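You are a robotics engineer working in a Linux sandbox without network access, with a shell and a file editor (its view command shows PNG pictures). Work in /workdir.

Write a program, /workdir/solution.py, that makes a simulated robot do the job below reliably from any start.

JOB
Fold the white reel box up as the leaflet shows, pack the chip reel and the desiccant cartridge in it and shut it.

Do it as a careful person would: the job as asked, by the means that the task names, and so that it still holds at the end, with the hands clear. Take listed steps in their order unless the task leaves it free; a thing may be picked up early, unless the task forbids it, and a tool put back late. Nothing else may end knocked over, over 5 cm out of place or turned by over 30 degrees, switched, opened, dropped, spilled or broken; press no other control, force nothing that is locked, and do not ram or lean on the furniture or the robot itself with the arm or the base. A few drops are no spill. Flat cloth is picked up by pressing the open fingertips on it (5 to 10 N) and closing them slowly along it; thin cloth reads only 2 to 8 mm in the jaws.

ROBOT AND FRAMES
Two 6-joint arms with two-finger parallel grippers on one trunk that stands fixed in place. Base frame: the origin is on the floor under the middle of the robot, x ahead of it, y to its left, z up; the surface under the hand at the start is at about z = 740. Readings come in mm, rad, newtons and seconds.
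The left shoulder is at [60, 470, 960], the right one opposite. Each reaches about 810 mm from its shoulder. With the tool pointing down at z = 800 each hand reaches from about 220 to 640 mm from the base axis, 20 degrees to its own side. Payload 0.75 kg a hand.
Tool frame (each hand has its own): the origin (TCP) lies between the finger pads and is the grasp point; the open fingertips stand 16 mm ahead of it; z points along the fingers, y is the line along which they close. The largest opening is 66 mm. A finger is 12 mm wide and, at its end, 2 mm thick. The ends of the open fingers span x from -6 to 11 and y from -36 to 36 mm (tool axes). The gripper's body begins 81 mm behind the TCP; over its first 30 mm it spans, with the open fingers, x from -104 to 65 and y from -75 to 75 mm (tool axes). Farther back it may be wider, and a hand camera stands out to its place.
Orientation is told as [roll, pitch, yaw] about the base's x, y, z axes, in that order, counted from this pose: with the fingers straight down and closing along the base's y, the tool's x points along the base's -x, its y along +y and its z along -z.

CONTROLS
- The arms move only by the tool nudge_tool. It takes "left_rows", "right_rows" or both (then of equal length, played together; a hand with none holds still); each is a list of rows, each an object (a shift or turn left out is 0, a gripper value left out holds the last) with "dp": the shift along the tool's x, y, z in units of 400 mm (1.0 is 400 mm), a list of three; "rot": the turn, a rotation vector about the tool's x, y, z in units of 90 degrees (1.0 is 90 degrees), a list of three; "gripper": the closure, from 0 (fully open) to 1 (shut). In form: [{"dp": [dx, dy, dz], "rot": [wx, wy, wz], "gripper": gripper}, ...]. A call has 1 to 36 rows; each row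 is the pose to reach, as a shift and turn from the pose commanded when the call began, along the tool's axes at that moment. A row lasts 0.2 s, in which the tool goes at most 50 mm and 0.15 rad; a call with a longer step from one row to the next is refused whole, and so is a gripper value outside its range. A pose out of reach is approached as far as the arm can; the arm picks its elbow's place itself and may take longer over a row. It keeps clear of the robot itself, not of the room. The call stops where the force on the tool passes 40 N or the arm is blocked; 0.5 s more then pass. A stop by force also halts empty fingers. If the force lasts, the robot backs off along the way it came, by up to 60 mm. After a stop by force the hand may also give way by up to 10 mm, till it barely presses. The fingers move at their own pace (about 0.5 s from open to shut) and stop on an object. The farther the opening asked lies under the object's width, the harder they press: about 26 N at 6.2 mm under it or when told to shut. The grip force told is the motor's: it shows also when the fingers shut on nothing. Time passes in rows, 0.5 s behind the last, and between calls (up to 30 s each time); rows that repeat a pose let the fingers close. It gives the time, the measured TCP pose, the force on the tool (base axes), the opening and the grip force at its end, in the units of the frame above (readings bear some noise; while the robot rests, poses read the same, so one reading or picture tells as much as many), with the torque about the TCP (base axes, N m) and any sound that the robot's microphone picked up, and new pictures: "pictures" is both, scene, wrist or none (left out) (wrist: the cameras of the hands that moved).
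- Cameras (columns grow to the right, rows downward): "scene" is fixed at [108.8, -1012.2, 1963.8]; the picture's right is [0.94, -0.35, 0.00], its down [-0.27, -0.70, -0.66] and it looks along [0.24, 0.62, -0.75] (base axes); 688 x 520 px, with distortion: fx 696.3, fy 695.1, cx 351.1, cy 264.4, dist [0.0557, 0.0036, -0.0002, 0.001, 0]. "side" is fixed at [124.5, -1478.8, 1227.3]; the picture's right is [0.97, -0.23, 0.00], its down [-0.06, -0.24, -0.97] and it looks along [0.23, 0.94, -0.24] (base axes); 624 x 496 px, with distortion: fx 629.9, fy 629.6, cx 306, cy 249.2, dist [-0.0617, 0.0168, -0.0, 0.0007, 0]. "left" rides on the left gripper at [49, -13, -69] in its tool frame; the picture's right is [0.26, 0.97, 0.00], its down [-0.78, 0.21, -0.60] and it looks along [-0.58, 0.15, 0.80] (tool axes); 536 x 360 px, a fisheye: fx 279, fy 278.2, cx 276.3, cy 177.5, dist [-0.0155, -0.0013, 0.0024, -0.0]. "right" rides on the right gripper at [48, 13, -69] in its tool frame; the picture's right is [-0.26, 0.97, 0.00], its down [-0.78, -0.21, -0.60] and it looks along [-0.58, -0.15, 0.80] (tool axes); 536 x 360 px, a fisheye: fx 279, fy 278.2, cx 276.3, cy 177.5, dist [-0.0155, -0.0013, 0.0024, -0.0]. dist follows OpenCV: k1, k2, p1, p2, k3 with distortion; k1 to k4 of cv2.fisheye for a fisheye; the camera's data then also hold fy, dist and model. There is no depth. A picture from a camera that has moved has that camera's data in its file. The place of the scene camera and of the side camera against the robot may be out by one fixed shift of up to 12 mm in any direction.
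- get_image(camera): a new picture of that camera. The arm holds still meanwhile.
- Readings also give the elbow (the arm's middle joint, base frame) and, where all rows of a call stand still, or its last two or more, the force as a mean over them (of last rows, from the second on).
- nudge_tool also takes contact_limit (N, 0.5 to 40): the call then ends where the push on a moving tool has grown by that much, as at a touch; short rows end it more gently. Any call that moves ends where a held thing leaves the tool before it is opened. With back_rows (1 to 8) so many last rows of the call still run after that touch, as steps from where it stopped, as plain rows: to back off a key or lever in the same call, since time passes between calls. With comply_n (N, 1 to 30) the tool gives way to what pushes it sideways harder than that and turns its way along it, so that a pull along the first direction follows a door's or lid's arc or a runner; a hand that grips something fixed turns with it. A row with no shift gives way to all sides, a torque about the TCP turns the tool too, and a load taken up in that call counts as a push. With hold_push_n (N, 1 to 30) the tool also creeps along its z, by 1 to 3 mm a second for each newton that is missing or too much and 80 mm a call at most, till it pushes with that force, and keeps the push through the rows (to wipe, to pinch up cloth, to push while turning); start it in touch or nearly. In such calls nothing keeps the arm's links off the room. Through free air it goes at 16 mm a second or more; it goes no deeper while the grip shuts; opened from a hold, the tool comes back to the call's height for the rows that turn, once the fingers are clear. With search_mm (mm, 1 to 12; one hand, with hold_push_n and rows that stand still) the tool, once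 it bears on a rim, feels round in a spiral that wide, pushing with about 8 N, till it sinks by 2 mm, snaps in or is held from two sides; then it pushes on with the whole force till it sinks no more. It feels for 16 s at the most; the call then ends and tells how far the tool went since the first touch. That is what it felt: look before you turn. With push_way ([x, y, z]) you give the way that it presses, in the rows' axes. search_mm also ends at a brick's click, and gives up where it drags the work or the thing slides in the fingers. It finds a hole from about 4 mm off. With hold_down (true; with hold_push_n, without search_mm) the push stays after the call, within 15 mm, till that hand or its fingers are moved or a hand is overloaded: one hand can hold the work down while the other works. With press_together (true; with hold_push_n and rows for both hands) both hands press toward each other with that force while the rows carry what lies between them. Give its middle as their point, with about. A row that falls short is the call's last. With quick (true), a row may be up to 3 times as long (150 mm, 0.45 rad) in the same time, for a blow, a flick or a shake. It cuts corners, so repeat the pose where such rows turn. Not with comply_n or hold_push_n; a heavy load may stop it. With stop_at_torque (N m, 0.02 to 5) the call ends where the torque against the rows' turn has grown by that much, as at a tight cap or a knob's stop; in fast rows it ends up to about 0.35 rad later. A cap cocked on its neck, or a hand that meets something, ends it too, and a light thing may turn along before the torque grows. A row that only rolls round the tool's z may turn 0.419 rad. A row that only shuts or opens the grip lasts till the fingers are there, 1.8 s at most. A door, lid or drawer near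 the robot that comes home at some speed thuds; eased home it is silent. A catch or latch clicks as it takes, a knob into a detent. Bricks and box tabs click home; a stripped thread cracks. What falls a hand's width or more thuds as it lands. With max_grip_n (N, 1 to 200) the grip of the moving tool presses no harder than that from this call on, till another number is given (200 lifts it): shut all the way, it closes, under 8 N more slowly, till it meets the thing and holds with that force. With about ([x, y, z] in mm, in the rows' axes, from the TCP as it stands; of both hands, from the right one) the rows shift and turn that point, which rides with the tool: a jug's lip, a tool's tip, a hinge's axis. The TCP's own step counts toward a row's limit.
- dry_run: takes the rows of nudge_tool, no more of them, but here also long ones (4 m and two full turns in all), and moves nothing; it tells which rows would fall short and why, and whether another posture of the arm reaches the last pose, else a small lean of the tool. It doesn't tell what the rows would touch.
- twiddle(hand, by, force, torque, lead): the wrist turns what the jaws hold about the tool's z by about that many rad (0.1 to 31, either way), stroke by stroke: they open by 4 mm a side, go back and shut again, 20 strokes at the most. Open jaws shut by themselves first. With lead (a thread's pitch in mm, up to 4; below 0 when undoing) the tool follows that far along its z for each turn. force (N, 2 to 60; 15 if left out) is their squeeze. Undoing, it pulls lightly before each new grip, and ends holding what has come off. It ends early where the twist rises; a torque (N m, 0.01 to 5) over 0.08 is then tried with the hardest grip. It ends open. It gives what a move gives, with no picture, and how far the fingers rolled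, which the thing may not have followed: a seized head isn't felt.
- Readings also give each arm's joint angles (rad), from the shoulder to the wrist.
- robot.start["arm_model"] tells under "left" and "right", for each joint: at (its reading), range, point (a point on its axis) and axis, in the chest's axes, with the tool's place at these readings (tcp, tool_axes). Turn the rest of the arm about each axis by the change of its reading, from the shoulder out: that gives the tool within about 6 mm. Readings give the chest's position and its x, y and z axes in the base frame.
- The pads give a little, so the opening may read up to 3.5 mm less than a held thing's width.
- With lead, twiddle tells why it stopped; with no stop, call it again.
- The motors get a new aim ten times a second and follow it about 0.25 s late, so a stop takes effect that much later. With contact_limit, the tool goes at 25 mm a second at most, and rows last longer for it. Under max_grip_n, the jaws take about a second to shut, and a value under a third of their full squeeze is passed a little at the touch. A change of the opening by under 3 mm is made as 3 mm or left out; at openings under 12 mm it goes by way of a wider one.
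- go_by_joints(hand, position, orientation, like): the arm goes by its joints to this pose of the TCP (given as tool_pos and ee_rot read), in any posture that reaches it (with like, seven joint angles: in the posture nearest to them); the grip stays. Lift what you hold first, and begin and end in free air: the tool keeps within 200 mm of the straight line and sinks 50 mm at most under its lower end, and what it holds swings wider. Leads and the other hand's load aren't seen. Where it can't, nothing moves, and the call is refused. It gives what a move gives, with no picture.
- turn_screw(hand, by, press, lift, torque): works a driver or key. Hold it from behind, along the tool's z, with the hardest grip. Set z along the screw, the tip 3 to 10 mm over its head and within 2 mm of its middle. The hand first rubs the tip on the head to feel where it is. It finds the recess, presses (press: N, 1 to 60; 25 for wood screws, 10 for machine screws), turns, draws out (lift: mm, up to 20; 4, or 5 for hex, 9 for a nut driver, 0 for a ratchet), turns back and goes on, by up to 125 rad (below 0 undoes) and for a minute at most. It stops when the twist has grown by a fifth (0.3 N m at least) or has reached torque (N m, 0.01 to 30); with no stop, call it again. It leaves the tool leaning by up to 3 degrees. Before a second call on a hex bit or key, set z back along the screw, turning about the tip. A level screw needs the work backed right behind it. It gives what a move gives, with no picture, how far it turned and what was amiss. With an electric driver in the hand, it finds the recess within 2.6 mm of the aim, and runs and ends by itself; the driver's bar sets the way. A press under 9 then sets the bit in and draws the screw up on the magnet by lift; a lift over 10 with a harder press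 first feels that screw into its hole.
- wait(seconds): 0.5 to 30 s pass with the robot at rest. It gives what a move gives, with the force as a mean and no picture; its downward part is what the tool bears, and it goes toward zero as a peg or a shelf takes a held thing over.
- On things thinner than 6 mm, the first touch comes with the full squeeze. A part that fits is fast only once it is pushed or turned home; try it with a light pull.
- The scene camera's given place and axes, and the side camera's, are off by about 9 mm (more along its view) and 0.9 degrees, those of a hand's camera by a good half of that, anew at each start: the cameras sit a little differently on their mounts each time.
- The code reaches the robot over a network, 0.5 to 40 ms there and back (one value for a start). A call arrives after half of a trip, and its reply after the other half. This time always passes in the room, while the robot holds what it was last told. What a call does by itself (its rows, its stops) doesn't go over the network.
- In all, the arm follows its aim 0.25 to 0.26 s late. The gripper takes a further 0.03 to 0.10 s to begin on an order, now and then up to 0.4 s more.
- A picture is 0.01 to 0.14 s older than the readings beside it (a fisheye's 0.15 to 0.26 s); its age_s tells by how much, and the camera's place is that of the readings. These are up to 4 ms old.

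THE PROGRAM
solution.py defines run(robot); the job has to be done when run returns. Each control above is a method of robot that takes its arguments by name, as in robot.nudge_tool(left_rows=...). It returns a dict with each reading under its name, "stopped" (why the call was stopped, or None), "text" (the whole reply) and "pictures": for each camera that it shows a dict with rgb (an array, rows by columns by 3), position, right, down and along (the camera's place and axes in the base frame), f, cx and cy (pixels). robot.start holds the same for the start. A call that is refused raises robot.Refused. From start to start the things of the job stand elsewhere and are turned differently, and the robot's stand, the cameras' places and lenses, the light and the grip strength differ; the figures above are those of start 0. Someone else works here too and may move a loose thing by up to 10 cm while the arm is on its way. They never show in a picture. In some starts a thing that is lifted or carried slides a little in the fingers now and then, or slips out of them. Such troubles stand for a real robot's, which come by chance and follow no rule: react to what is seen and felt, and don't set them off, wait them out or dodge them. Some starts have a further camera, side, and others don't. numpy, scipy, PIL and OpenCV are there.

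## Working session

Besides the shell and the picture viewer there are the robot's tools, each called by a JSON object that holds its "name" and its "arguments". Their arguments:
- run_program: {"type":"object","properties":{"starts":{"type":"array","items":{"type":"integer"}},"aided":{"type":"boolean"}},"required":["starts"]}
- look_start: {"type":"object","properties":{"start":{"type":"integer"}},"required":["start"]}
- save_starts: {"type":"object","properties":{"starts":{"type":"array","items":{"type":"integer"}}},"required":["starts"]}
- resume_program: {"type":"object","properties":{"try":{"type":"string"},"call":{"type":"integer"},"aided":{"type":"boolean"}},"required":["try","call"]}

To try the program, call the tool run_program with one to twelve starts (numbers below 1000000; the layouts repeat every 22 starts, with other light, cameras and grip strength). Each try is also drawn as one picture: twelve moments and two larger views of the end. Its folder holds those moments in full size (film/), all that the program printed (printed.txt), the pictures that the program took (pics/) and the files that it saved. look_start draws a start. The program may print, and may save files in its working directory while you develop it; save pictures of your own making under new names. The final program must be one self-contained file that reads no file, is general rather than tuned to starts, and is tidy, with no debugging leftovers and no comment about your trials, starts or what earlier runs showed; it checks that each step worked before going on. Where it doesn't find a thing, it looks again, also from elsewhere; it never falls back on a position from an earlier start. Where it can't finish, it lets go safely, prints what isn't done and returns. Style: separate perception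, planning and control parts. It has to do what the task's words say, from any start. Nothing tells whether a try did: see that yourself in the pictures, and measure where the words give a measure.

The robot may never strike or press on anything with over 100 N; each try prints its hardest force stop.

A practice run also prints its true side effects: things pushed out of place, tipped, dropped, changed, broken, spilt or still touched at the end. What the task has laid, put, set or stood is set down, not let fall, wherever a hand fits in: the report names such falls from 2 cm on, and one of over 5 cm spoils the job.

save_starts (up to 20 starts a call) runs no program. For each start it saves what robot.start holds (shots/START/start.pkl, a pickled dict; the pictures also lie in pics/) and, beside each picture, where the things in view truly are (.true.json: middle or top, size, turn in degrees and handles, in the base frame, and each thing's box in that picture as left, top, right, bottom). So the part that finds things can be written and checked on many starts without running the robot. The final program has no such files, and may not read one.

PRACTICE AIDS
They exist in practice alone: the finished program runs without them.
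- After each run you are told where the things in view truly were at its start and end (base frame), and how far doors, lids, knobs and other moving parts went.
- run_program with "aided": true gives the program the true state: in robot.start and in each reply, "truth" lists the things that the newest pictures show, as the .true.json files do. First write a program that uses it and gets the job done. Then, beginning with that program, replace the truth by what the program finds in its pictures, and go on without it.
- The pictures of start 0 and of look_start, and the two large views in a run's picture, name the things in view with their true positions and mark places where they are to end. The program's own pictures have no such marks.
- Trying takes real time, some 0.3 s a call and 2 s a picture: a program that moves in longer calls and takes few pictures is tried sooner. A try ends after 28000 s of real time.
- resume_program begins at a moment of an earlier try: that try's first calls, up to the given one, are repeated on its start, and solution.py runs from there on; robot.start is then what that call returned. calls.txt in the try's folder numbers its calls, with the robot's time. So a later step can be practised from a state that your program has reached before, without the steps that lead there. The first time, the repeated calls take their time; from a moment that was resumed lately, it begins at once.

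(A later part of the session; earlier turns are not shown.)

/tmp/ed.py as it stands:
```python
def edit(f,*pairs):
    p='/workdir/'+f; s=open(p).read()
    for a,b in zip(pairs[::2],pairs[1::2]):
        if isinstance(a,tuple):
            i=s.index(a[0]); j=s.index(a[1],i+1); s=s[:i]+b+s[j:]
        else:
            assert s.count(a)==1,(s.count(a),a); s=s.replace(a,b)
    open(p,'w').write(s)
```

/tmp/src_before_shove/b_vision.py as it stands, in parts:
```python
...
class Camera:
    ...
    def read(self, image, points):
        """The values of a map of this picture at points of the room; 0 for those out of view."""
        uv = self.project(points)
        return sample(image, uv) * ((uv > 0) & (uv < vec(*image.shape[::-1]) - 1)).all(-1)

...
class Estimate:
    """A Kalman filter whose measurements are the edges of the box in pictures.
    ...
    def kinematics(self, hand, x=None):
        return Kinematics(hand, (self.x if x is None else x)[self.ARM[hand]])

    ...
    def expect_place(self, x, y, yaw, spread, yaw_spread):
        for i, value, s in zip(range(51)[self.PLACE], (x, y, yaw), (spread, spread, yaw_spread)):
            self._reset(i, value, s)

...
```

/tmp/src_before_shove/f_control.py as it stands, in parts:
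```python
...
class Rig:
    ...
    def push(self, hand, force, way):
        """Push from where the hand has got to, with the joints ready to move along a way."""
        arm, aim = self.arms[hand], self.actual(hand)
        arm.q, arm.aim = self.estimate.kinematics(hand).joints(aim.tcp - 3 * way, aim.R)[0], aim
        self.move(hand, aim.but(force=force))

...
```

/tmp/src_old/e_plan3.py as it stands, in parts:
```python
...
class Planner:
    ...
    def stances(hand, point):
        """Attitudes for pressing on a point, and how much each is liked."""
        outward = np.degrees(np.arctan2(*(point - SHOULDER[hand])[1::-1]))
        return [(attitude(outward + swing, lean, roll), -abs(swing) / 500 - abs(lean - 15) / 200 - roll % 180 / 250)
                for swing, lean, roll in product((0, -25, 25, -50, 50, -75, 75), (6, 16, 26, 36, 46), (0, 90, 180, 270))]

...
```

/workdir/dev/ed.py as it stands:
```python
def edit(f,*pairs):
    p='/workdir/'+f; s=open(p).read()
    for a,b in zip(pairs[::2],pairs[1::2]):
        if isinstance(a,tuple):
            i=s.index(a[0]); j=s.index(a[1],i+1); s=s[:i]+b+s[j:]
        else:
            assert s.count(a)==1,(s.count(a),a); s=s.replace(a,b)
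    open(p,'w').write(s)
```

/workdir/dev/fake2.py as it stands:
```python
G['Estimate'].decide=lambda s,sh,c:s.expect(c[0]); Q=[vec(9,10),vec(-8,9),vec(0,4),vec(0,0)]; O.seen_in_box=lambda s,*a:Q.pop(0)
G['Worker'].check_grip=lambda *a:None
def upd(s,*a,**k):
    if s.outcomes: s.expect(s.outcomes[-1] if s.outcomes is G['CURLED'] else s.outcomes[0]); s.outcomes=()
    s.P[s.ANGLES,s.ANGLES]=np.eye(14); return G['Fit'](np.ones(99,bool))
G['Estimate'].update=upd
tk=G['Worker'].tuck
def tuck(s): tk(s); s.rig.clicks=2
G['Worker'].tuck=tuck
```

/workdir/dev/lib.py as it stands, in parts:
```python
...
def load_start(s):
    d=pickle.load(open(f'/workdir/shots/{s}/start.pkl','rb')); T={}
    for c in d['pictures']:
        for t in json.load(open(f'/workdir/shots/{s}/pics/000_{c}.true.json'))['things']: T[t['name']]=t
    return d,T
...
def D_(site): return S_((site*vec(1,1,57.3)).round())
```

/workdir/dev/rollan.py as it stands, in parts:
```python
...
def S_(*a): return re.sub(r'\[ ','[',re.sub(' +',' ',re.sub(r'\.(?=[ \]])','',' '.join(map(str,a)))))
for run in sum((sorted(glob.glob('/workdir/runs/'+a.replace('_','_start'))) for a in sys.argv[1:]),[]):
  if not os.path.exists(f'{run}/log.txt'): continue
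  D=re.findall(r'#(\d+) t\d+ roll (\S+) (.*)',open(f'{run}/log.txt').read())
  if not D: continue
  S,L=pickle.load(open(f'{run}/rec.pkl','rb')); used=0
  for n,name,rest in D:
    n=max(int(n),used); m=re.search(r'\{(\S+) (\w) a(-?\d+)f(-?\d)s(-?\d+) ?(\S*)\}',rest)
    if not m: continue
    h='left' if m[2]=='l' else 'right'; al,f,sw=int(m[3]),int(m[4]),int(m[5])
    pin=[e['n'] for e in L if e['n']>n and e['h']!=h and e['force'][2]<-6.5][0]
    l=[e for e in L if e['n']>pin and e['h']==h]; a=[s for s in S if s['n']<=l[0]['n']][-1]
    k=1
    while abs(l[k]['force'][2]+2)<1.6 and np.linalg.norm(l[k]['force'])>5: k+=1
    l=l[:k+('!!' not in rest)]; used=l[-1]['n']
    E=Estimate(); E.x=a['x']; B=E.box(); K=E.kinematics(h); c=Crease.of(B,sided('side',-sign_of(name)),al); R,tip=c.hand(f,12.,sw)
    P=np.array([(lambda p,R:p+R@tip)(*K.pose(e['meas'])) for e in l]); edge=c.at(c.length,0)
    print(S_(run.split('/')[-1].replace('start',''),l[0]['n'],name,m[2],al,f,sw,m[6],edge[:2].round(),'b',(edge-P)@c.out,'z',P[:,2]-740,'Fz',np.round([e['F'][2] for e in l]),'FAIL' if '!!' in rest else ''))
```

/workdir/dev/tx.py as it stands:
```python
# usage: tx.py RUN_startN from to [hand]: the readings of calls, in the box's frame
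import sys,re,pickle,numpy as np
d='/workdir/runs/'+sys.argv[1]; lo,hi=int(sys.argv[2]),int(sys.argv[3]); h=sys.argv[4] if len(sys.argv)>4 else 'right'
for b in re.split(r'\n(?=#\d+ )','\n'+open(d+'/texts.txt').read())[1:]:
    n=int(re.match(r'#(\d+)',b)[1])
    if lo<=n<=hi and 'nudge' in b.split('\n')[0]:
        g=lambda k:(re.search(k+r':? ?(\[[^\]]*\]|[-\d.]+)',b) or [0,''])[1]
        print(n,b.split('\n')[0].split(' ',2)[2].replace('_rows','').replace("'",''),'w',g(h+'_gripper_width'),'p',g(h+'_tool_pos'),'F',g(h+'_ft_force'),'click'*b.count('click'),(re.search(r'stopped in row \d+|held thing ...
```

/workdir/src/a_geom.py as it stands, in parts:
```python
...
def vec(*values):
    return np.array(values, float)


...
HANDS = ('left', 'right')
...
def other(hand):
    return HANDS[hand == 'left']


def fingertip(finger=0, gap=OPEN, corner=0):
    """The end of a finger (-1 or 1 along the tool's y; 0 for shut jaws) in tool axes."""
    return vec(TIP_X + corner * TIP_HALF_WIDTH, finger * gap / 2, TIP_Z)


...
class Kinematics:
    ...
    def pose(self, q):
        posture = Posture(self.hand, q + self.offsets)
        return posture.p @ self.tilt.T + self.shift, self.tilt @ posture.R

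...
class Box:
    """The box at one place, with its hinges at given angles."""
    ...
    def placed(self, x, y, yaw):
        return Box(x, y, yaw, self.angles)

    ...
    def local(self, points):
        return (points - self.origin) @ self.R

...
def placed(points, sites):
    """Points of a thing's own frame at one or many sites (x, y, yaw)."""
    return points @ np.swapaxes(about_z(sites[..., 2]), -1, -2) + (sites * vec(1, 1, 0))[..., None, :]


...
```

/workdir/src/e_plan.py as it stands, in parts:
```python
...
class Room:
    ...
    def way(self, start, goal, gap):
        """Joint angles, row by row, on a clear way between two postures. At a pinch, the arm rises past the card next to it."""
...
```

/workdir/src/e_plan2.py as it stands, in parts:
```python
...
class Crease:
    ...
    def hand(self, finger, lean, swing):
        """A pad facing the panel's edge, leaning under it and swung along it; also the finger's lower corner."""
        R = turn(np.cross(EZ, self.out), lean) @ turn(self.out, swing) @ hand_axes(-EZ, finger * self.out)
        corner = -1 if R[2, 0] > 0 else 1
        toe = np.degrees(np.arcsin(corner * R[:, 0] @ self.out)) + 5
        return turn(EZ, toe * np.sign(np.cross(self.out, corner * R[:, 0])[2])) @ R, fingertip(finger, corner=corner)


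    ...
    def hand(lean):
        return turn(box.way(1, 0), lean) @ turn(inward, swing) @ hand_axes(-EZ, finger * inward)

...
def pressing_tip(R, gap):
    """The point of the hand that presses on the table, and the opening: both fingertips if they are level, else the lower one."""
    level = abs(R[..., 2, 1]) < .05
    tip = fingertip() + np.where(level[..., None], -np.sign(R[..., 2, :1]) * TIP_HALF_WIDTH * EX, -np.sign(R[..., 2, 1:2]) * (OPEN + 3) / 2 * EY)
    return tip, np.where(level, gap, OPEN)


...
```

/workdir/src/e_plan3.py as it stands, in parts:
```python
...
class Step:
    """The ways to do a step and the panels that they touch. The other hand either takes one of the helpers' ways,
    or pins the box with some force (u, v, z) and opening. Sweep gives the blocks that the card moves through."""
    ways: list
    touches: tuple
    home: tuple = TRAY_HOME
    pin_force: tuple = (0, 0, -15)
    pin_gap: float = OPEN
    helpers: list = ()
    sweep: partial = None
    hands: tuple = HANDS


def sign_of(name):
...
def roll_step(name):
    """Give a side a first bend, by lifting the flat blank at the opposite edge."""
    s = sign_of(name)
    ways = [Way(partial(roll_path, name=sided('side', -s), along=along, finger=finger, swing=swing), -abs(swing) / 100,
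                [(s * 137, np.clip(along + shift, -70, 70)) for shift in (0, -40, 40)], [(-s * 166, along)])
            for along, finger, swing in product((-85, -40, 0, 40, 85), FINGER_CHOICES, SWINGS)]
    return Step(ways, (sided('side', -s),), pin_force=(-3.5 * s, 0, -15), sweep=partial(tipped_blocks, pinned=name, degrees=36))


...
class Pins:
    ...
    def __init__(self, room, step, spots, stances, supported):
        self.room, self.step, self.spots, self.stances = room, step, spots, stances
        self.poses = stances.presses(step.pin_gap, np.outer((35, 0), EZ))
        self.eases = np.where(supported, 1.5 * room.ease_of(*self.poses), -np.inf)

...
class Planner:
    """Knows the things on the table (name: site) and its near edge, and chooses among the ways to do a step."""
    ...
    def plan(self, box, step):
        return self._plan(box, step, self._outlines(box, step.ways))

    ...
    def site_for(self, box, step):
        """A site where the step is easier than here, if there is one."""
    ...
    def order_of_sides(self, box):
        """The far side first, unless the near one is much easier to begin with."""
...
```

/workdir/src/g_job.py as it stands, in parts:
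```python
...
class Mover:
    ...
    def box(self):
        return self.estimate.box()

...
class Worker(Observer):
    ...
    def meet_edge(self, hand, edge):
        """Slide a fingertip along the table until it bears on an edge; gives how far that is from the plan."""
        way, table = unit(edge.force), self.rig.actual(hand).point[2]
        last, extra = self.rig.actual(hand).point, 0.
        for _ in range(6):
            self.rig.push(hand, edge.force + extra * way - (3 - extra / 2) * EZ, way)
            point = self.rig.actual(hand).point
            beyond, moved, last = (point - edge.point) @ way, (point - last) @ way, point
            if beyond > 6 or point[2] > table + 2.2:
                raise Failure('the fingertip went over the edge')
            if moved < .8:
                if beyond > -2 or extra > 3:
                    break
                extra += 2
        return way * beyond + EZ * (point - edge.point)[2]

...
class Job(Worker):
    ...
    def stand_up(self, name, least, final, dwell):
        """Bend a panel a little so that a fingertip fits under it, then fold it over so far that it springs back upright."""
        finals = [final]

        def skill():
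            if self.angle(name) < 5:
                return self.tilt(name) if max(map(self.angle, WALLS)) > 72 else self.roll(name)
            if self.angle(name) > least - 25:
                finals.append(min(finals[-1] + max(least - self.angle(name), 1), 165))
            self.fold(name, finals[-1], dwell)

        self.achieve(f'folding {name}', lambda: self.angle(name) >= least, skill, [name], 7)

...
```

```bash
cd /workdir && python3 - <<'EOF'
exec(open('/workdir/dev/ed.py').read())
edit('dev/rollan.py', "    print(S_(run", """    g=other(h); e=[e for e in L if e['n']==pin][0]; p,R=E.kinematics(g).pose(e['meas']); tips=np.array([B.local(p+R@fingertip(s_)) for s_ in (1,-1)]); b=[s for s in S if s['n']>used][0]
    A_,B_=(Box(*s['true'][0][:2],s['true'][1]) for s in(a,b))
    print(S_(run""", "'FAIL' if", "'pin',tips.round().ravel(),round(e['force'][2]),'dyaw',round(np.degrees(B_.yaw-A_.yaw)),'ang',b['true'][2].get(name),'FAIL' if", "'z',P[:,2]-740,'Fz',np.round([e['F'][2] for e in l]),", "")
EOF
python3 dev/rollan.py '12[0-9]_*'; cat src/e_plan.py
```

```text
122_26 235 side+ r -85 -1 0 E(-1,-0,-0.1) [271 4] b [-7.5 -3 1.2 1.5 71.5] pin [150 -17 5 125 -78 5] -15 dyaw 0 ang 0.0 
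122_26 256 side+ r -85 -1 -12 E(-1,-1,-0.2) [269 5] b [-7.3 0.9 1.1 69.4] pin [151 -17 4 126 -78 4] -15 dyaw 0 ang 4.5 
122_26 276 side+ r -85 -1 -12 E(-1,-3,0.2) [267 6] b [-6.8 2.1 2.5 55.8] pin [151 -17 5 126 -78 5] -15 dyaw 0 ang 9.5 
122_28 84 side+ l 40 1 0 E(3,1,0.6) [278 33] b [-6.7 0.4 0.7 67.8] pin [149 53 42 135 1 4] -7 dyaw 1 ang 4.8 
122_28 104 side+ l 40 1 0 E(3,4,-0.2) [278 31] b [-6.1 2.1 2.4 52.6] pin [150 52 42 135 0 4] -7 dyaw 0 ang 8.7 
122_30 105 side+ r 0 1 0 E(-0,0,-0.7) [323 -26] b [-7.8 -0.3 -0.1 46.6] pin [137 37 4 147 -15 42] -7 dyaw -2 ang 7.0 
122_31 116 side+ l 40 1 0 E(-0,3,-0.2) [284 32] b [-6.5 -5.9 1.6 2.1 45.4] pin [147 55 42 133 3 3] -7 dyaw 0 ang 8.2 
122_32 142 side+ r 40 1 0 E(0,-1,-0.7) [303 -81] b [-5.7 0.1 0.8 46 ] pin [156 96 5 118 42 5] -15 dyaw -1 ang 7.3 
122_33 97 side+ r -40 1 0 E(3,-4,-0.7) [285 51] b [-7.8 -3.8 0.3 0.3 78 ] pin [154 26 5 116 -28 6] -15 dyaw 0 ang 3.3 
122_33 137 side+ l 40 -1 0 E(3,-6,-0.4) [284 86] b [-8 1.1 2.1 2.1 50.6] pin [142 55 41 137 1 3] -7 dyaw 1 ang 8.8 
122_36 158 side+ r 40 -1 0 E(-6,1,-0.5) [258 -119] b [-5.9 -4 0.9 1.1 46.2] pin [158 91 5 116 40 5] -15 dyaw 0 ang 8.4 
122_37 116 side+ l -40 1 12 E(-5,-2,-0.2) [293 -81] b [-6.9 -4.2 -3 -0 1 1.2 41.6] pin [115 -41 2 154 -94 2] -15 dyaw 1 ang 7.5 
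122_39 66 side+ l 40 1 -12 E(-3,0,0.4) [276 154] b [-7.9 -7.2 1.3 1.4 61.8] pin [134 -0 3 132 46 51] -7 dyaw -54 ang 4.8 
122_42 293 side+ l 40 1 0 E(2,2,0.2) [283 21] b [-6.1 1.1 1.5 44.8] pin [150 52 41 135 0 3] -7 dyaw 1 ang 8.3 
126_38 461 side+ l 0 1 12 E(-4,-1,0.2) [322 -60] b [-5.5 1 1.2 73.6] pin [130 -7 4 148 -71 4] -15 dyaw 0 ang 2.4 
126_38 554 side+ l 85 1 -12 E(-4,0,-0.0) [322 82] b [-7.4 0.4 1.3 1.5 51.9] pin [134 45 3 136 98 42] -7 dyaw 1 ang 9.0 
127_48 144 side- r -85 -1 24 E(-2,-3,-0.0) [564 -157] b [-4.2 1.4 3.1 5.2 6.6] pin [-138 -68 4 -113 -122 32] -7 dyaw -2 ang -0.0 FAIL
127_48 165 side- r -85 -1 24 E(-2,-2,-0.0) [557 -168] b [-5.9 0.9 3 5.2 6.7] pin [-141 -45 4 -113 -98 32] -7 dyaw -2 ang -0.0 FAIL
127_48 186 side- r -40 1 24 E(-1,-1,0.1) [557 -135] b [-4.4 1.4 3.5 5.4 7.9] pin [-139 1 3 -160 -59 21] -7 dyaw -2 ang -0.0 FAIL
127_48 207 side- r -40 1 24 E(-2,-1,-0.5) [547 -148] b [-3.3 1.1 2.6 3.8 5.7 6.8] pin [-137 2 4 -156 -59 21] -7 dyaw -3 ang -0.0 FAIL
127_48 229 side- r -85 1 0 E(-1,-2,0.1) [528 -205] b [-4 1.1 2.3 4.1 5.1 6.3] pin [-139 -70 4 -156 -121 42] -7 dyaw -2 ang 0.1 FAIL
127_48 251 side- r 40 -1 24 E(-2,-1,0.1) [539 -87] b [-4 0.7 1.1 50.4] pin [-137 40 4 -147 -12 43] -7 dyaw 0 ang 9.4 
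# ======================================================================================================
# Planning: paths of a hand and the room around it
# ======================================================================================================

@dataclass(frozen=True)
class Aim:
    """Where a point of the hand (tip, in tool axes) is to be, how the hand stands, and how hard it pushes."""
    point: np.ndarray
    R: np.ndarray
    tip: np.ndarray = field(default_factory=fingertip)
    gap: float = OPEN
    force: np.ndarray = field(default_factory=lambda: np.zeros(3))
    pace: float = 30.
    hold: int = 0

    @property
    def tcp(self):
        return self.point - self.R @ self.tip

    def but(self, **changes):
        return replace(self, **{'hold': 0, **changes})

    def shifted(self, shift, **changes):
        return self.but(point=self.point + shift, **changes)

    def by(self, tip):
        """The same pose, told by another point of the hand."""
        return self.but(point=self.tcp + self.R @ tip, tip=tip)

    def free(self):
        return self.but(force=np.zeros(3), pace=30.)


def rows_between(start, aims, turn_pace=.11):
    """One aim for each row on the way through the given aims."""
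    rows = []
    for end in aims:
        spin = rotvec(start.R.T @ end.R)
        count = int(np.ceil(max(1, np.linalg.norm(end.point - start.point) / end.pace, np.linalg.norm(spin) / turn_pace,
                                np.linalg.norm(end.force - start.force) / 4) - 1e-6))
        for share in np.arange(1, count + 1) / count:
            mix = {key: getattr(start, key) * (1 - share) + getattr(end, key) * share for key in ('point', 'tip', 'force')}
            rows.append(Aim(R=start.R @ rot(spin * share), gap=end.gap, **mix))
        rows += rows[-1:] * end.hold
        start = end
    return rows


def attitude(heading, lean, roll=0.):
    """Fingers leaning from straight down toward a heading; at no roll the jaws close level, the camera underneath."""
    return turn(EZ, heading) @ turn(EY, -lean) @ HAND_DOWN @ turn(EZ, roll)


@dataclass
class Block:
    centre: np.ndarray
    R: np.ndarray
    half: np.ndarray

    def distance(self, points):
        beyond = abs((points - self.centre) @ self.R) - self.half
        return np.linalg.norm(np.maximum(beyond, 0), axis=-1) + np.minimum(beyond.max(-1), 0)

    def points(self):
        return self.centre + (np.array(list(product((-1, -.5, 0, .5, 1), (-1, -.5, 0, .5, 1), (0,)))) * self.half) @ self.R.T


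def panel_blocks(box):
    blocks = []
    for name in NAMES:
        low, high = np.min(PANELS[name][3], 0), np.max(PANELS[name][3], 0)
        blocks.append(Block(box.at(*(low + high) / 2, CARD / 2, name), box.frames[name][0], vec(*(high - low) / 2, CARD / 2)))
    return blocks


def raised_blocks(box, but=()):
    """The panels that stand up from the table, leaving out some and all that they carry."""
    return [block for name, block in zip(NAMES, panel_blocks(box))
            if block.centre[2] > TABLE + 6 and not set(_lineage(name)) & set(but)]


def tipped_blocks(box, pinned, degrees):
    """The panels that rise when the box is tipped about the crease of a pinned one, all along their way."""
    axis, centre = box.hinges[pinned]
    rising = [block for block, stays in zip(panel_blocks(box), CARRIES[:, HINGES.index(pinned)]) if not stays]
    return [Block(centre + R @ (block.centre - centre), R @ block.R, block.half)
            for R in (turn(axis, -angle) for angle in np.linspace(8, degrees, 4)) for block in rising]


def swung_blocks(box, hinges, shapes):
    """A panel and all that it carries, with the hinges down to its own at some sets of angles."""
    return [block for angles in shapes for name, block in zip(NAMES, panel_blocks(box.folded(dict(zip(hinges, angles)))))
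            if hinges[-1] in _lineage(name)]


PLATFORM = Block(vec(-135, 0, 808), np.eye(3), vec(300, 900, 27))
KEEP_OUT = Block(PLATFORM.centre, PLATFORM.R, PLATFORM.half + 16)
MAST = Block(vec(-60, 0, 1200), np.eye(3), vec(60, 60, 400))

# Balls that cover a hand, in tool axes: x, y, z, radius. Those of the fingers count y from the pad.
FINGER_BALLS = np.array([(3.5, 2, 11, 5), (3, 5, 1, 8), (2, 9, -12, 12), (0, 13, -30, 17), (-3, 17, -52, 24), (-3, 18, -74, 26)], float)
BODY_BALLS = np.array([(0, -56, -96, 26), (0, 56, -96, 26), (0, -22, -102, 28), (0, 22, -102, 28), (49, 0, -76, 25),
                       (-80, 0, -112, 37), (-48, 0, -126, 28), (0, 0, -135, 40), (0, 0, -170, 36), (0, 0, -200, 36)], float)
FINGERS = 2 * len(FINGER_BALLS)
LOAD_BALLS = {None: np.zeros((0, 4)), 'cartridge': np.array([(TIP_X + x, 0, 10, 24) for x in (-14, 14)]),
              'reel': np.array([(TIP_X + x, 0, TIP_Z + REEL_RADIUS - BITE + z, 30) for x, z in (polar(64, a) for a in range(0, 360, 40))])}


def arm_balls(kinematics, q, gap, load=None):
    """Centres and radii of balls that cover an arm, fingers first, for each set of joints."""
    posture = Posture(kinematics.hand, q + kinematics.offsets)
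    balls = np.vstack([FINGER_BALLS, FINGER_BALLS * vec(1, -1, 1, 1), BODY_BALLS, LOAD_BALLS[load]])
    spread = np.outer(np.sign(balls[:, 1]) * (np.arange(len(balls)) < FINGERS), EY)
    hand = (balls[:, :3] + spread * np.asarray(gap)[..., None, None] / 2) @ np.swapaxes(posture.R, -1, -2)
    links = np.concatenate([np.linspace(posture.wrist, posture.elbow, 8, axis=-2)[..., 1:, :],
                            np.linspace(posture.elbow, posture.shoulder, 6, axis=-2)[..., 1:-1, :]], -2)
    centres = np.concatenate([hand + posture.p[..., None, :], links], -2) @ kinematics.tilt.T + kinematics.shift
    return centres, np.r_[balls[:, 3], np.full(links.shape[-2], 38.)]


def stacked(aims):
    return np.array([aim.tcp for aim in aims]), np.array([aim.R for aim in aims]), np.array([aim.gap for aim in aims])


class Room:
    """What one arm has to keep clear of: blocks, the work, and balls that cover the other arm."""

    def __init__(self, kinematics, blocks, work):
        self.hand, self.kinematics, self.other_arm, self.load = kinematics.hand, kinematics, None, None
        self.blocks, self.work = [KEEP_OUT, MAST, *blocks], work

    def beside(self, other_arm, load=None):
        room = copy.copy(self)
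        room.other_arm, room.load = other_arm, load
        return room

    def swept(self, p, R, gap):
        """Balls that cover the arm at all of these poses."""
        centres, radii = arm_balls(self.kinematics, self.kinematics.joints(p, R)[0], gap)
        return centres.reshape(-1, 3), np.tile(radii, len(p))

    def clearance(self, q, gap, touching=False):
        """The least distance to anything; touching fingers may meet the table and come close to the work."""
        centres, radii = arm_balls(self.kinematics, q, gap, self.load)
        fingers = touching * (np.arange(len(radii)) < FINGERS)
        near = np.min([centres[..., 2] - TABLE - CARD + 99 * fingers] + [block.distance(centres) + 10 * fingers for block in self.work]
                      + [block.distance(centres) for block in self.blocks], 0)
        if self.other_arm:
            others, other_radii = self.other_arm
            squares = (centres ** 2).sum(-1)[..., None] + (others ** 2).sum(-1) - 2 * centres @ others.T
            near = np.minimum(near, (np.sqrt(abs(squares)) - other_radii).min(-1))
        return (near - radii).min(-1)

    def ease_of(self, p, R, gap):
        """How comfortably the arm follows paths (along the last axis): over 0 where it can, 1 with room to spare."""
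        q, margin = self.kinematics.joints(p, R)
        ease = np.minimum((margin - .04) / .25, (q[..., 4] - .4) / .35).min(-1)
        ease = np.where(abs(np.diff(q, axis=-2)).max((-1, -2), initial=0) > 1.5, -1, ease)
        fair = ease > -.3
        clearance = self.clearance(q[fair], np.broadcast_to(gap, margin.shape)[fair], touching=True)
        ease[fair] = np.minimum(ease[fair], (clearance.min(-1) - 4) / 28)
        return np.minimum(ease, 1)

    def ease(self, aims):
        return self.ease_of(*(part[None] for part in stacked(aims)))[0]

    def _passes(self, postures, gap, spare):
        """Whether the way keeps its distance; near its ends it need keep no more than they do."""
        steps = np.linalg.norm(np.diff(Posture(self.hand, postures).p, axis=0), axis=1)
        gone, clearance = np.r_[0, np.cumsum(steps)], self.clearance(postures, gap)
        by_ends = np.minimum(clearance[0] + .25 * gone, clearance[-1] + .25 * (gone[-1] - gone)) - 3
        return (clearance >= np.minimum(spare, by_ends)).all()

    def _steps(self, corners):
        postures = [corners[0]]
        for a, b in zip(corners, corners[1:]):
            fine = Posture(self.hand, np.linspace(a, b, 7))
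            length = max(np.linalg.norm(np.diff(fine.p, axis=0), axis=1).max() / 38,
                         np.linalg.norm(rotvec(np.swapaxes(fine.R[1:], 1, 2) @ fine.R[:-1]), axis=1).max() / .125)
            postures += list(np.linspace(a, b, int(np.ceil(6 * length)) + 1)[1:])
        return np.array(postures)

    def _raised(self, q, height):
        """A posture with the hand higher, drawn in as far as the arm needs."""
        p, R = self.kinematics.pose(q)
        inward = unit((SHOULDER[self.hand] - p) * vec(1, 1, 0))
        for share in (0, .3, .6, 1):
            raised, margin = self.kinematics.joints(p + height * (EZ + share * inward), R)
            if margin > 0 and abs(raised - q).max() < 1.5:
                return raised
        return q

    def _corners(self, start, goal):
        yield [start, goal]
        for height in (40, 80, 130, 190, 260):
            yield [start, self._raised((start + goal) / 2, height), goal]
            yield [start, self._raised(start, height), self._raised(goal, height), goal]
        rng = np.random.default_rng(0)
        for _ in range(150):
            a, b = self._raised(start, rng.uniform(30, 220)), self._raised(goal, rng.uniform(30, 220))
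            middle = (a + b) / 2 + rng.normal(size=6) * vec(.35, .35, .3, .3, .3, .7)
            if joint_margin(middle) > 0:
                yield [start, a, middle, b, goal]

    def _pinched(self, q, gap, reach):
        """The room without the card that is thought to be within some reach of the arm."""
        room, (centres, radii) = copy.copy(self), arm_balls(self.kinematics, q, gap)
        room.work = [block for block in self.work if (block.distance(centres) > radii + reach).all()]
        return room

    def way(self, start, goal, gap):
        """Joint angles, row by row, on a clear way between two postures. At a pinch, the arm rises past the card next to it."""
        pinched = [(self._pinched(start, gap, reach), 8, 6) for reach in (0, 40)]
        for room, distance, first in [(self, distance, 0) for distance in (25, 12, 8, 4)] + pinched:
            for corners in islice(self._corners(start, goal), first, None):
                postures = self._steps(corners)
                if room._passes(postures, gap, distance):
                    return list(postures[1:])
        raise Unreachable(f'no clear way for the {self.hand} hand')
```

```bash
cd /workdir && python3 dev/lg.py '122_39' 0 140 all | cut -c1-260; python3 dev/tx.py 122_start39 60 75 left | cut -c1-200;  python3 dev/tx.py 122_start39 60 75 right | cut -c1-200
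```

```text
62 {right: 4} w 66.1 p [295.8, 141.5, 792.0] F [1.6, -1.6, 3.2]  
63 {right: 1} w 66.1 p [295.8, 141.5, 792.0] F [1.6, -1.0, 3.1]  
66 {left: 3} w 66.1 p [294.9, 141.4, 764.0] F [-2.3, 1.1, 10.5]  
67 {left: 2} w 66.1 p [295.4, 140.4, 764.0] F [-9.0, 5.1, 12.7]  
68 {left: 1} w 66.1 p [303.4, 138.6, 765.7] F [-5.1, 4.6, 2.4]  
69 {left: 1} w 66.1 p [303.2, 137.7, 765.4] F [-12.1, 11.5, 6.3]  
70 {left: 26} w 66.1 p [363.5, 122.4, 915.3] F [-1.0, 1.8, -4.9]  
71 {left: 15} w 66.1 p [299.0, 139.8, 792.9] F [0.1, 0.3, -6.0]  
72 {right: 2} w 66.1 p [299.0, 139.7, 793.1] F [-0.3, 0.2, -6.0]  
73 {left: 25} w 66.1 p [395.5, 375.4, 1073.7] F [3.7, -0.9, -3.0]  
74 {right: 15} w 66.1 p [394.5, 374.9, 1073.8] F [0.8, -0.4, -3.9]  
75 {right: 12} w 66.1 p [394.5, 375.0, 1073.8] F [1.1, -0.5, -3.1]  
62 {right: 4} w 65.4 p [544.5, 21.9, 781.6] F [-8.5, -8.4, 12.0]  
63 {right: 1} w 65.0 p [544.1, 21.9, 781.6] F [0.1, -1.2, 10.1]  
66 {left: 3} w 65.0 p [544.1, 21.9, 781.6] F [0.6, -0.2, 9.4]  
67 {left: 2} w 64.6 p [544.1, 21.8, 781.4] F [2.2, 0.7, 7.7]  
68 {left: 1} w 64.6 p [544.0, 21.7, 781.4] F [0.3, -1.4, 9.8]  
69 {left: 1} w 64.6 p [544.1, 21.7, 781.3] F [1.3, 0.6, 9.6]  
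70 {left: 26} w 65.0 p [544.6, 20.6, 781.2] F [3.3, 0.6, 8.9]  
71 {left: 15} w 65.0 p [544.5, 20.6, 781.2] F [1.9, -0.2, 9.3]  
72 {right: 2} w 66.1 p [542.9, 21.8, 811.7] F [2.3, 2.1, -7.3]  
73 {left: 25} w 66.1 p [542.6, 21.6, 811.4] F [0.9, -0.3, -6.4]  
74 {right: 15} w 66.1 p [390.8, -371.6, 1077.9] F [8.1, 0.9, 1.7]  
75 {right: 12} w 66.1 p [545.5, -93.5, 878.8] F [-13.1, -8.7, 0.8]  
```

```bash
cd /workdir && head -12 runs/122_start39/log.txt | cut -c1-220; for s in 26 28 33; do grep -A1 "roll\|fold side" runs/122_start$s/log.txt | cut -c1-200 | head -12; done
```

```text
bearings E(-3,1,0.4) [413 61 y-21 ] edge [260.  -1.] l9:0.95 l10:0.90 l11:0.97 l12:0.86 r13:0.95 r14:0.88 r15:0.98 r16:0.66
   reel [ 624.4 -255.5   32.9] [626.0, -257.0, 835.0] 32.0
   cartridge [368.1 518.9 -35.1] [373.0, 518.0, 748.0] 145.0
   leaflet [775.9 126.4  -4.8] [779.0, 118.0, 873.0] -95.0
#57 t113 roll side+ l17:0.97 l18:0.98 {0.45 l a40f1s-12 E(-3,0,0.4)}
   => side+=5~1/4.8 E(-2,-0,0.0)[408 -68 y-75 ] r19:X l20:X
#104 t197 fold side+ 151 18 r28:0.97 r29:0.96 {0.83 r a0f-1s0l14 E(-3,0,-0.0)}
   => side+=94~1/93.7 E(-2,1,0.1)[408 -68 y-75 ] OFF back ear+ -15/-36 r30:0.86
   =>  E(-3,1,0.7)[416 -8 y-14 ] r31:0.76 {0.32 r a0f-1s20 E(-3,1,-0.0)} l32:0.97
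#126 t262 carry  to 410 -10 -12
#126 t262 tilt side- r33:0.84 r34:0.84 {0.87 r a-70f-1s15 E(-3,0,0.6)}
   => side-=7~2/8.0? E(-3,1,0.6)[416 -10 y-15 ] l35:0.86
#87 t162 roll side+ !!stopped in row 8 (right hand): the force on the tool passed its limit at 40 N (the readings are from after the stop); the commanded pose is now the measured one
   => side+=0~0/0.0 E(-1,-1,-0.7)[365 -89 y-4 ] l26:0.93
--
#102 t197 roll side+ !!stopped in row 8 (right hand): the force on the tool passed its limit at 41 N (the readings are from after the stop); the commanded pose is now the measured one
   => side+=0~1/-0.0? E(-1,-1,-0.4)[363 -84 y-4 ] l28:0.91
--
#117 t228 roll side+ r51:0.93 r52:0.93 {0.37 r a-85f-1s0 E(-1,-0,-0.1)}
   => side+=-0~1/0.0 E(-0,-1,-0.2)[413 114 y9 ] l53:0.95
#247 t492 roll side+ r54:0.95 r55:0.95 {0.48 r a-85f-1s-12 E(-1,-1,-0.2)}
   => side+=4~1/4.5 E(0,-0,-0.1)[410 114 y9 ] l56:0.94
#267 t535 roll side+ r57:0.95 r58:0.96 {0.39 r a-85f-1s-12 E(-1,-3,0.2)}
   => side+=9~1/9.5 E(-1,-0,-0.1)[409 114 y9 ] l59:0.94
#56 t100 roll side+ l19:0.97 l20:0.97 {0.64 l a40f1s0 E(3,1,0.6)}
   => side+=5~1/4.8? E(3,3,0.2)[424 -38 y-10 ] l21:0.98
#95 t182 roll side+ l22:0.97 l23:0.79 {0.64 l a40f1s0 E(3,4,-0.2)}
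   => side+=9~1/8.7? E(3,2,0.3)[425 -40 y-10 ] l24:0.97
#115 t226 fold side+ 151 18 r25:0.87 r26:0.89 {0.90 r a-85f1s24l8 E(3,2,-0.1)}
   => side+=95~0/94.5? E(3,3,0.1)[425 -41 y-11 ] r27:0.97
--
#157 t332 fold side- 151 18 l31:0.96 l32:0.97 {0.39 l a85f1s-12l14 E(3,2,0.2)}
   => side-=82~1/81.2? E(2,1,-0.1)[439 -48 y-11 ] OFF front ear- -15/-1 l33:0.97
#178 t399 fold side- 157 18 l34:0.93 l35:0.91 {0.24 l a85f1s0l14 E(3,2,-0.0)}
   => side-=96~1/95.8? E(3,1,0.1)[439 -49 y-11 ] OFF front ear- -30/-43 l36:0.95
--
#88 t162 roll side+ r25:0.93 r26:0.92 {0.22 r a-40f1s0 E(3,-4,-0.7)}
   => side+=3~1/3.3? E(2,-7,-0.8)[439 90 y-2 ] r27:0.96
--
#109 t205 roll side+ l30:0.94 l31:0.81 {0.78 l a40f-1s0 E(3,-6,-0.4)}
   => side+=8~1/8.8? E(2,-6,-1.0)[421 -1 y-17 ] r32:0.88
#149 t285 fold side+ 151 18 r33:0.96 r34:0.96 {0.95 r a-85f-1s24l14 E(1,-7,-0.7)}
   => side+=96~1/95.1? E(2,-5,-0.6)[422 -3 y-18 ] OFF front ear+ -15/-40 r35:0.89
--
#190 t381 fold side- 151 18 l39:0.97 l40:0.96 {0.36 l a85f1s-12l14 E(2,-6,-0.5)}
   => side-=86~1/85.1? E(-0,-5,-1.2)[431 -12 y-19 ] OFF front ear- -15/-7 l41:0.96
#212 t448 fold side- 153 18 l42:0.92 l43:0.95 {0.41 l a85f1s0l14 E(2,-7,-0.9)}
   => side-=95~1/94.4? E(3,-6,-0.3)[431 -12 y-20 ] l44:0.93
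```

```bash
cd /workdir && cat dev/shv.py; cat dev/fk; cat dev/ed.py; grep -n "^WALL\|^SIDE_U\|WALL_V =\|^TABLE\|^CARD" src/a_geom.py
```

```text
exec(open('/workdir/dev/lib.py').read())
for run in sorted(glob.glob('/workdir/runs/'+sys.argv[1])):
    run=run.split('/')[-1]
    try: j=load_job(run,'roll')
    except Exception as e: continue
    P,box=j.planner,j.box; t=time.time(); name=P.order_of_sides(box)[0]; st=roll_step(name); e0=P.plan(box,st).ease
    site=P.site_for(box,st) if e0<P.FAIR else None; s='%s %s %s e%.2f'%(run[-2:],name,D_(box.site),e0)
    if site is not None:
        s+=' goal '+D_(site)
        for k in range(6):
            r=P.shove(box,site)
            if not r: break
            sh=r[0].way.path.func.__self__; s+='\n     %s %.2f %s %s L%.0f -> %s'%(r[0].hand[0],r[0].ease,sh.place[3],sh.place[:2],np.linalg.norm(sh.track[0]-sh.track[-1]),D_(r[1])); box=box.placed(*r[1])
        s+=' e%.2f'%P.plan(box,st).ease
    print(s,'%.0fs'%(time.time()-t))
#!/bin/bash
cd /workdir; python3 dev/fake.py $1; grep -v "=>" /tmp/log.txt | sed 's/E([^)]*)//; s/^#[0-9]* t[0-9]* //' | cut -c1-80 | grep -v "^  " | uniq | head -${2:-60} | tr '\n' ';'; echo
def edit(f,*pairs):
    p='/workdir/'+f; s=open(p).read()
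    for a,b in zip(pairs[::2],pairs[1::2]):
        if isinstance(a,tuple):
            i=s.index(a[0]); j=s.index(a[1],i+1); s=s[:i]+b+s[j:]
        else:
            assert s.count(a)==1,(s.count(a),a); s=s.replace(a,b)
    open(p,'w').write(s)
22:TABLE = 740.
197:CARD = 3.
199:SIDE_U, EAR_V, WALL_V, WALL, LID_V, FLAP_V, WING_U = 106.5, 108.2, 111.6, 51.6, 162.5, 375.6, 102.
```

```bash
cd /workdir && python3 - <<'EOF'
exec(open('/workdir/dev/ed.py').read())
edit('src/e_plan3.py',
'''    or pins the box with some force (u, v, z) and opening. Sweep gives the blocks that the card moves through."""''',
'''    or pins the box with some force (u, v, z) and opening. Sweep gives the blocks that the card moves through.
    Where the box would spin about a single fingertip, that has to stand on the first pin, in line with the push."""''',
"    hands: tuple = HANDS\n", "    hands: tuple = HANDS\n    spins: bool = False\n",
"np.clip(along + shift, -70, 70)) for shift in (0, -40, 40)], [(-s * 166, along)])\n            for along, finger, swing in product((-85, -40, 0, 40, 85),",
"np.clip(along + shift, -80, 80)) for shift in (0, -40, 40)], [(-s * 166, along)])\n            for along, finger, swing in product((-80, -40, 0, 40, 80),",
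"sweep=partial(tipped_blocks, pinned=name, degrees=36))", "sweep=partial(tipped_blocks, pinned=name, degrees=36), spins=True)",
"        self.eases = np.where(supported, 1.5",
"        steady = (stances.index == 0) | (pressing_tip(stances.R, 0)[0][:, 1] == 0) | (not step.spins)\n        self.eases = np.where(supported & steady, 1.5")
edit('src/g_job.py',
"""            if moved < .8:
                if beyond > -2 or extra > 3:
                    break
                extra += 2
""", """            if beyond > 2.8 or moved < .8 and (beyond > -2 or extra > 3):
                break
            extra += 2 * (moved < .8)
""", "skill, [name], 7)", "skill, [name], 10)")
EOF
cat > dev/rollpl.py <<'EOF'
exec(open('/workdir/dev/lib.py').read())
for n in map(int,sys.argv[1:]):
    d,T=load_start(n); E=Estimate(); b=T['white reel box']; E.expect_place(*b['centre'][:2],np.radians(b['yaw']),1,.01); P=Planner(E)
    P.things={'reel':vec(*T['chip reel']['centre'][:2],np.radians(T['chip reel']['yaw'])),'leaflet':vec(*T['box leaflet']['centre'][:2],np.radians(T['box leaflet']['yaw']+90))}
    P.edge=vec(265,0); box=E.box(); t=time.time(); name=P.order_of_sides(box)[0]; st=roll_step(name); p=P.plan(box,st); e0=p.ease
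    site=P.site_for(box,st) if e0<P.FAIR else None; s='%s %s %s e%.2f'%(n,name,D_(box.site),e0)
    if site is not None: p=P.plan(box.placed(*site),st); s+=' goal '+D_(site)+' e%.2f'%p.ease
    if p.way: s+=' %s a%d pin %s %s'%(p.hand[0],p.way['along'],p.helper.keywords['spot'][1],'one' if pressing_tip(p.helper.keywords['R'],0)[0][1] else 'two')
    print(s,'%.0fs'%(time.time()-t),flush=True)
EOF
(python3 dev/rollpl.py 0 1 2 3 4 5 6 7 8 9 10 > /tmp/a.txt 2>&1 &  python3 dev/rollpl.py 11 12 13 14 15 16 17 18 19 20 21 > /tmp/b.txt 2>&1; wait); cat /tmp/a.txt /tmp/b.txt; grep -h "edge" runs/12[2-7]*/log.txt | grep -o "edge \[[^]]*\]" | tr '\n' ' '
```

```text
Traceback (most recent call last):
  File "/workdir/dev/rollpl.py", line 4, in <module>
    P.things={'reel':vec(*T['chip reel']['centre'][:2],np.radians(T['chip reel']['yaw'])),'leaflet':vec(*T['box leaflet']['centre'][:2],np.radians(T['box leaflet']['yaw']+90))}
                                                                                                         ~^^^^^^^^^^^^^^^
KeyError: 'box leaflet'
Traceback (most recent call last):
  File "/workdir/dev/rollpl.py", line 4, in <module>
    P.things={'reel':vec(*T['chip reel']['centre'][:2],np.radians(T['chip reel']['yaw'])),'leaflet':vec(*T['box leaflet']['centre'][:2],np.radians(T['box leaflet']['yaw']+90))}
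                                                                                                         ~^^^^^^^^^^^^^^^
KeyError: 'box leaflet'
edge [216.   1.] edge [268.   0.] edge [316.   1.] edge [212.  -1.] edge [268.   0.] edge [264.   1.] edge [212.   0.] edge [260.   1.] edge [312.  -1.] edge [260.  -1.] edge [264.   0.] edge [268.   0.] edge [216.   0.] 
```

```bash
cd /workdir && cat dev/fake.py | cut -c1-330
```

```text
# a stand-in robot without physics: checks that a trial runs and plans
import sys,pickle,json,types,os,time,numpy as np
src=open('/workdir/solution.py').read(); m=types.ModuleType('sol'); sys.modules['sol']=m; G=m.__dict__; exec(compile(src,'solution.py','exec'),G)
from scipy.spatial.transform import Rotation
os.chdir('/tmp')
class Fake:
    Refused=RuntimeError
    def __init__(s,k):
        s.start=pickle.load(open(f'/workdir/shots/{k}/start.pkl','rb')); T={}
        for c in s.start['pictures']:
            for t in json.load(open(f'/workdir/shots/{k}/pics/000_{c}.true.json'))['things']: T[t['name']]=t
        s.start['truth']=list(T.values()); s.start['text']=''
        if 'STATE' in G:
            st=pickle.loads(G['base64'].b64decode(G['STATE'])); s.start.update(G['thaw'](st['job'],{}).rig.reading); s.start['truth']=[]
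        s.r=dict(s.start); s.cmd={h:s.pose(h) for h in('left','right')}
    def pose(s,h): return np.array(s.r[h+'_tool_pos']),Rotation.from_euler('xyz',s.r[h+'_ee_rot']).as_matrix()@G['HAND_DOWN']
    def set(s,h,p,R):
        s.cmd[h]=p,R; a=G['DEV'].get('arms',{}).get(h)
        if a is not None: P=G['Posture'](h,a.q); p,R=P.p,P.R
        s.r[h+'_tool_pos']=p; s.r[h+'_ee_rot']=Rotation.from_matrix(R@G['HAND_DOWN']).as_euler('xyz')
    def go_by_joints(s,hand,position,orientation,like=None): s.set(hand,np.array(position),Rotation.from_euler('xyz',orientation).as_matrix()@G['HAND_DOWN']); return dict(s.r)
    def nudge_tool(s,**k):
        for h in('left','right'):
            if h+'_rows' in k:
                r=k[h+'_rows'][-1]; p,R=s.cmd[h]; s.set(h,p+R@r['dp']*400,R@Rotation.from_rotvec(np.array(r['rot'])*np.pi/2).as_matrix()); n=len(k[h+'_rows'])
                for r in k[h+'_rows']:
                    if 'gripper' in r: s.r[h+'_gripper_width']=66*(1-r['gripper'])
        s.r['clock']=round(s.r['clock']+.2*n+.5,1); return dict(s.r)
    def get_image(s,camera): return dict(s.r)
    def wait(s,seconds): return dict(s.r)
i0=G['Rig']._play
def play(s,c,o): G['DEV']['arms']=s.arms; i0(s,c,o)
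G['Rig']._play=play
G['Estimate'].update=lambda s,*a,**k:G['Fit'](np.ones(99,bool))
K=int(sys.argv[1]); FOUND=pickle.load(open('/workdir/v/found.pkl','rb')); vec=G['vec']
G['Rig'].shot=lambda s,*a,**k:None
O=G['Observer']; O.views=lambda s,shots:[None]*len(shots)
def locate(est,*a): est.expect_place(*G['true_box']().site,1,.01); return True
G['locate_box']=locate
def find_thing(v,n,b):
    if n=='leaflet': return FOUND[K%22]['leaflet'],np.ones(3)
    t=G['DEV']['robot'].T[{'reel':'chip reel','cartridge':'desiccant cartridge'}[n]]; return vec(*t['centre'][:2],np.radians(t['yaw'])),np.ones(3)
G['find_thing']=find_thing; G['find_table_edge']=lambda v:FOUND[K%22]['edge']; G['bare_mat']=lambda v,p:np.ones(p.shape[:-1],bool)
G['fit_site']=lambda v,sh,site,sp:(site,np.ones(len(v))); G['Worker'].holds=lambda *a:True
G['say']=lambda *a:' '.join(a); G['DEV']['fake']=True
exec(open('/workdir/dev/fake2.py').read())
open('log.txt','w'); t=time.time(); G['run'](Fake(K)); print('cpu %.0f s'%(time.time()-t))
```

```bash
cd /workdir && sed -i "s/'leaflet':vec(\*T\['box leaflet'\].*/'leaflet':F[n]['leaflet']}/; s/P.edge=vec(265,0)/P.edge=F[n]['edge']/; 1a F=pickle.load(open('/workdir/v/found.pkl','rb'))" dev/rollpl.py; (python3 dev/rollpl.py 0 1 2 3 4 5 6 7 8 9 10 > /tmp/a.txt 2>&1 &  python3 dev/rollpl.py 11 12 13 14 15 16 17 18 19 20 21 > /tmp/b.txt 2>&1; wait); cat /tmp/a.txt /tmp/b.txt
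```

```text
0 side+ [437 -51 13] e0.40 r a80 pin 80 one 1s
1 side+ [397 -148 12] e-inf goal [428 -60 9] e0.45 l a-40 pin -80 two 3s
2 side+ [436 159 26] e-inf goal [446 40 2] e0.48 r a40 pin 80 two 2s
3 side+ [465 -149 11] e-0.05 goal [428 -60 -12] e0.68 l a0 pin -40 two 3s
4 side+ [366 -94 -5] e-inf goal [428 40 -5] e0.39 r a40 pin 80 two 4s
5 side+ [474 -44 18] e0.13 goal [446 -35 -5] e0.59 l a-40 pin -80 two 4s
6 side+ [459 -12 -5] e0.08 goal [446 -35 -5] e0.59 l a-40 pin -80 two 4s
7 side+ [426 -142 -9] e0.70 l a80 pin 40 two 0s
8 side+ [475 -7 14] e-0.15 goal [482 65 9] e0.50 r a40 pin 80 two 6s
9 side- [416 -117 10] e-inf goal [392 -10 -12] e0.54 r a-40 pin -40 one 4s
10 side+ [459 -57 27] e-inf goal [446 -35 -5] e0.59 l a-40 pin -80 two 3s
11 side+ [442 88 -2] e0.56 r a40 pin 80 two 1s
12 side+ [364 3 21] e-inf goal [428 -10 9] e0.35 r a40 pin 80 two 4s
13 side- [427 291 146] e-inf goal [428 210 185] e0.64 r a80 pin 80 two 2s
14 side+ [421 -126 24] e-inf goal [428 -160 2] e0.20 l a80 pin 40 two 5s
15 side+ [472 -77 16] e-0.15 goal [446 -35 -5] e0.59 l a-40 pin -80 two 2s
16 side+ [474 -109 36] e-inf goal [482 -85 -5] e0.22 l a0 pin -40 two 10s
17 side+ [413 61 -21] e0.12 goal [428 65 -12] e0.48 r a40 pin 80 two 2s
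18 side+ [375 -74 16] e-inf goal [428 -60 9] e0.45 l a-40 pin -80 two 3s
19 side+ [406 -68 6] e-inf goal [428 -60 -12] e0.68 l a0 pin -40 two 3s
20 side+ [391 -140 5] e-inf goal [428 -35 -19] e0.73 l a0 pin -40 two 3s
21 side+ [413 59 -3] e-inf goal [446 65 -5] e0.47 r a40 pin 80 two 3s
```

```bash
cd /workdir && sed -i 's/from scipy.optimize import linprog\n//' src/a_geom.py && head -24 src/a_geom.py && dev/mk "free whole" && dev/fk 4 30
```

```text
"""Fold the reel box, pack the chip reel and the desiccant cartridge, and shut it.

Lengths are in mm and forces in N; angles are in rad, except hinge angles and hand attitudes (degrees).
The box frame has its origin on the table under the middle of the base, u across the box and v toward the lid.
"""
import copy
import re
from contextlib import suppress
from dataclasses import dataclass, field, replace
from functools import cache, partial
from itertools import islice, product

import cv2
import numpy as np
from scipy.optimize import linprog
from scipy.spatial.transform import Rotation

# ======================================================================================================
# Geometry
# ======================================================================================================

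TABLE = 740.
EX, EY, EZ = np.eye(3)
HAND_DOWN = np.diag([-1., 1., -1.])
step 8
cpu 34 s
bearings   edge [224.   0.];transfer cartridge;shove  to 386 -54 -5;shove  to 420 -54 3;shove  to 426 -60 -5;roll side+ {0.25 l a0f1s0 };fold side+ 151 18 {0.42 r a-85f1s12l8 };tilt side- {0.57 r a-70f-1s0 };carry  to 428 -60 9;fold side- 151 18 {0.45 r a0f-1s0l14 };turn_ear back ear+ 147 {0.79 l h315l20f-1 };turn_ear back ear- 147 {1.00 l h225l20f-1 };turn_ear front ear+ 147 {1.00 r h0l10f1 };turn_ear front ear- 147 {0.87 r h0l0f1 };tilt front {0.46 l a60f-1s15 };carry  to 428 -35 -5;curl  {0.56 r f-1s0 };tuck  {0.25 r f1s12 };seat_tabs  {1.00 r f1l0 };carry  to 405 -130 -4;tilt wing+ {0.60 r a-20f-1s0 };fold wing+ 152 12 {0.53 l a280f-1s-24l8 };tilt wing- {0.65 r a-20f-1s0 };carry  to 387 -180 -11;fold wing- 152 12 {0.46 l a280f-1s-12l14 };tilt flap {0.64 r a0f1s0 };fold flap 124 0 {0.85 l a0f1s0l14 };raise_lid  {0.27 l a-40f1s0 };carry  to 400 -35 0;transfer reel;
```

```bash
cd /workdir && sed -i '/^from scipy.optimize import linprog/d' src/a_geom.py && grep -c linprog src/*.py; dev/mk "free whole"
```

```text
src/a_geom.py:0
src/b_vision.py:0
src/c_find.py:0
src/e_plan.py:0
src/e_plan2.py:0
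src/e_plan3.py:0
src/f_control.py:0
src/g_job.py:0
```

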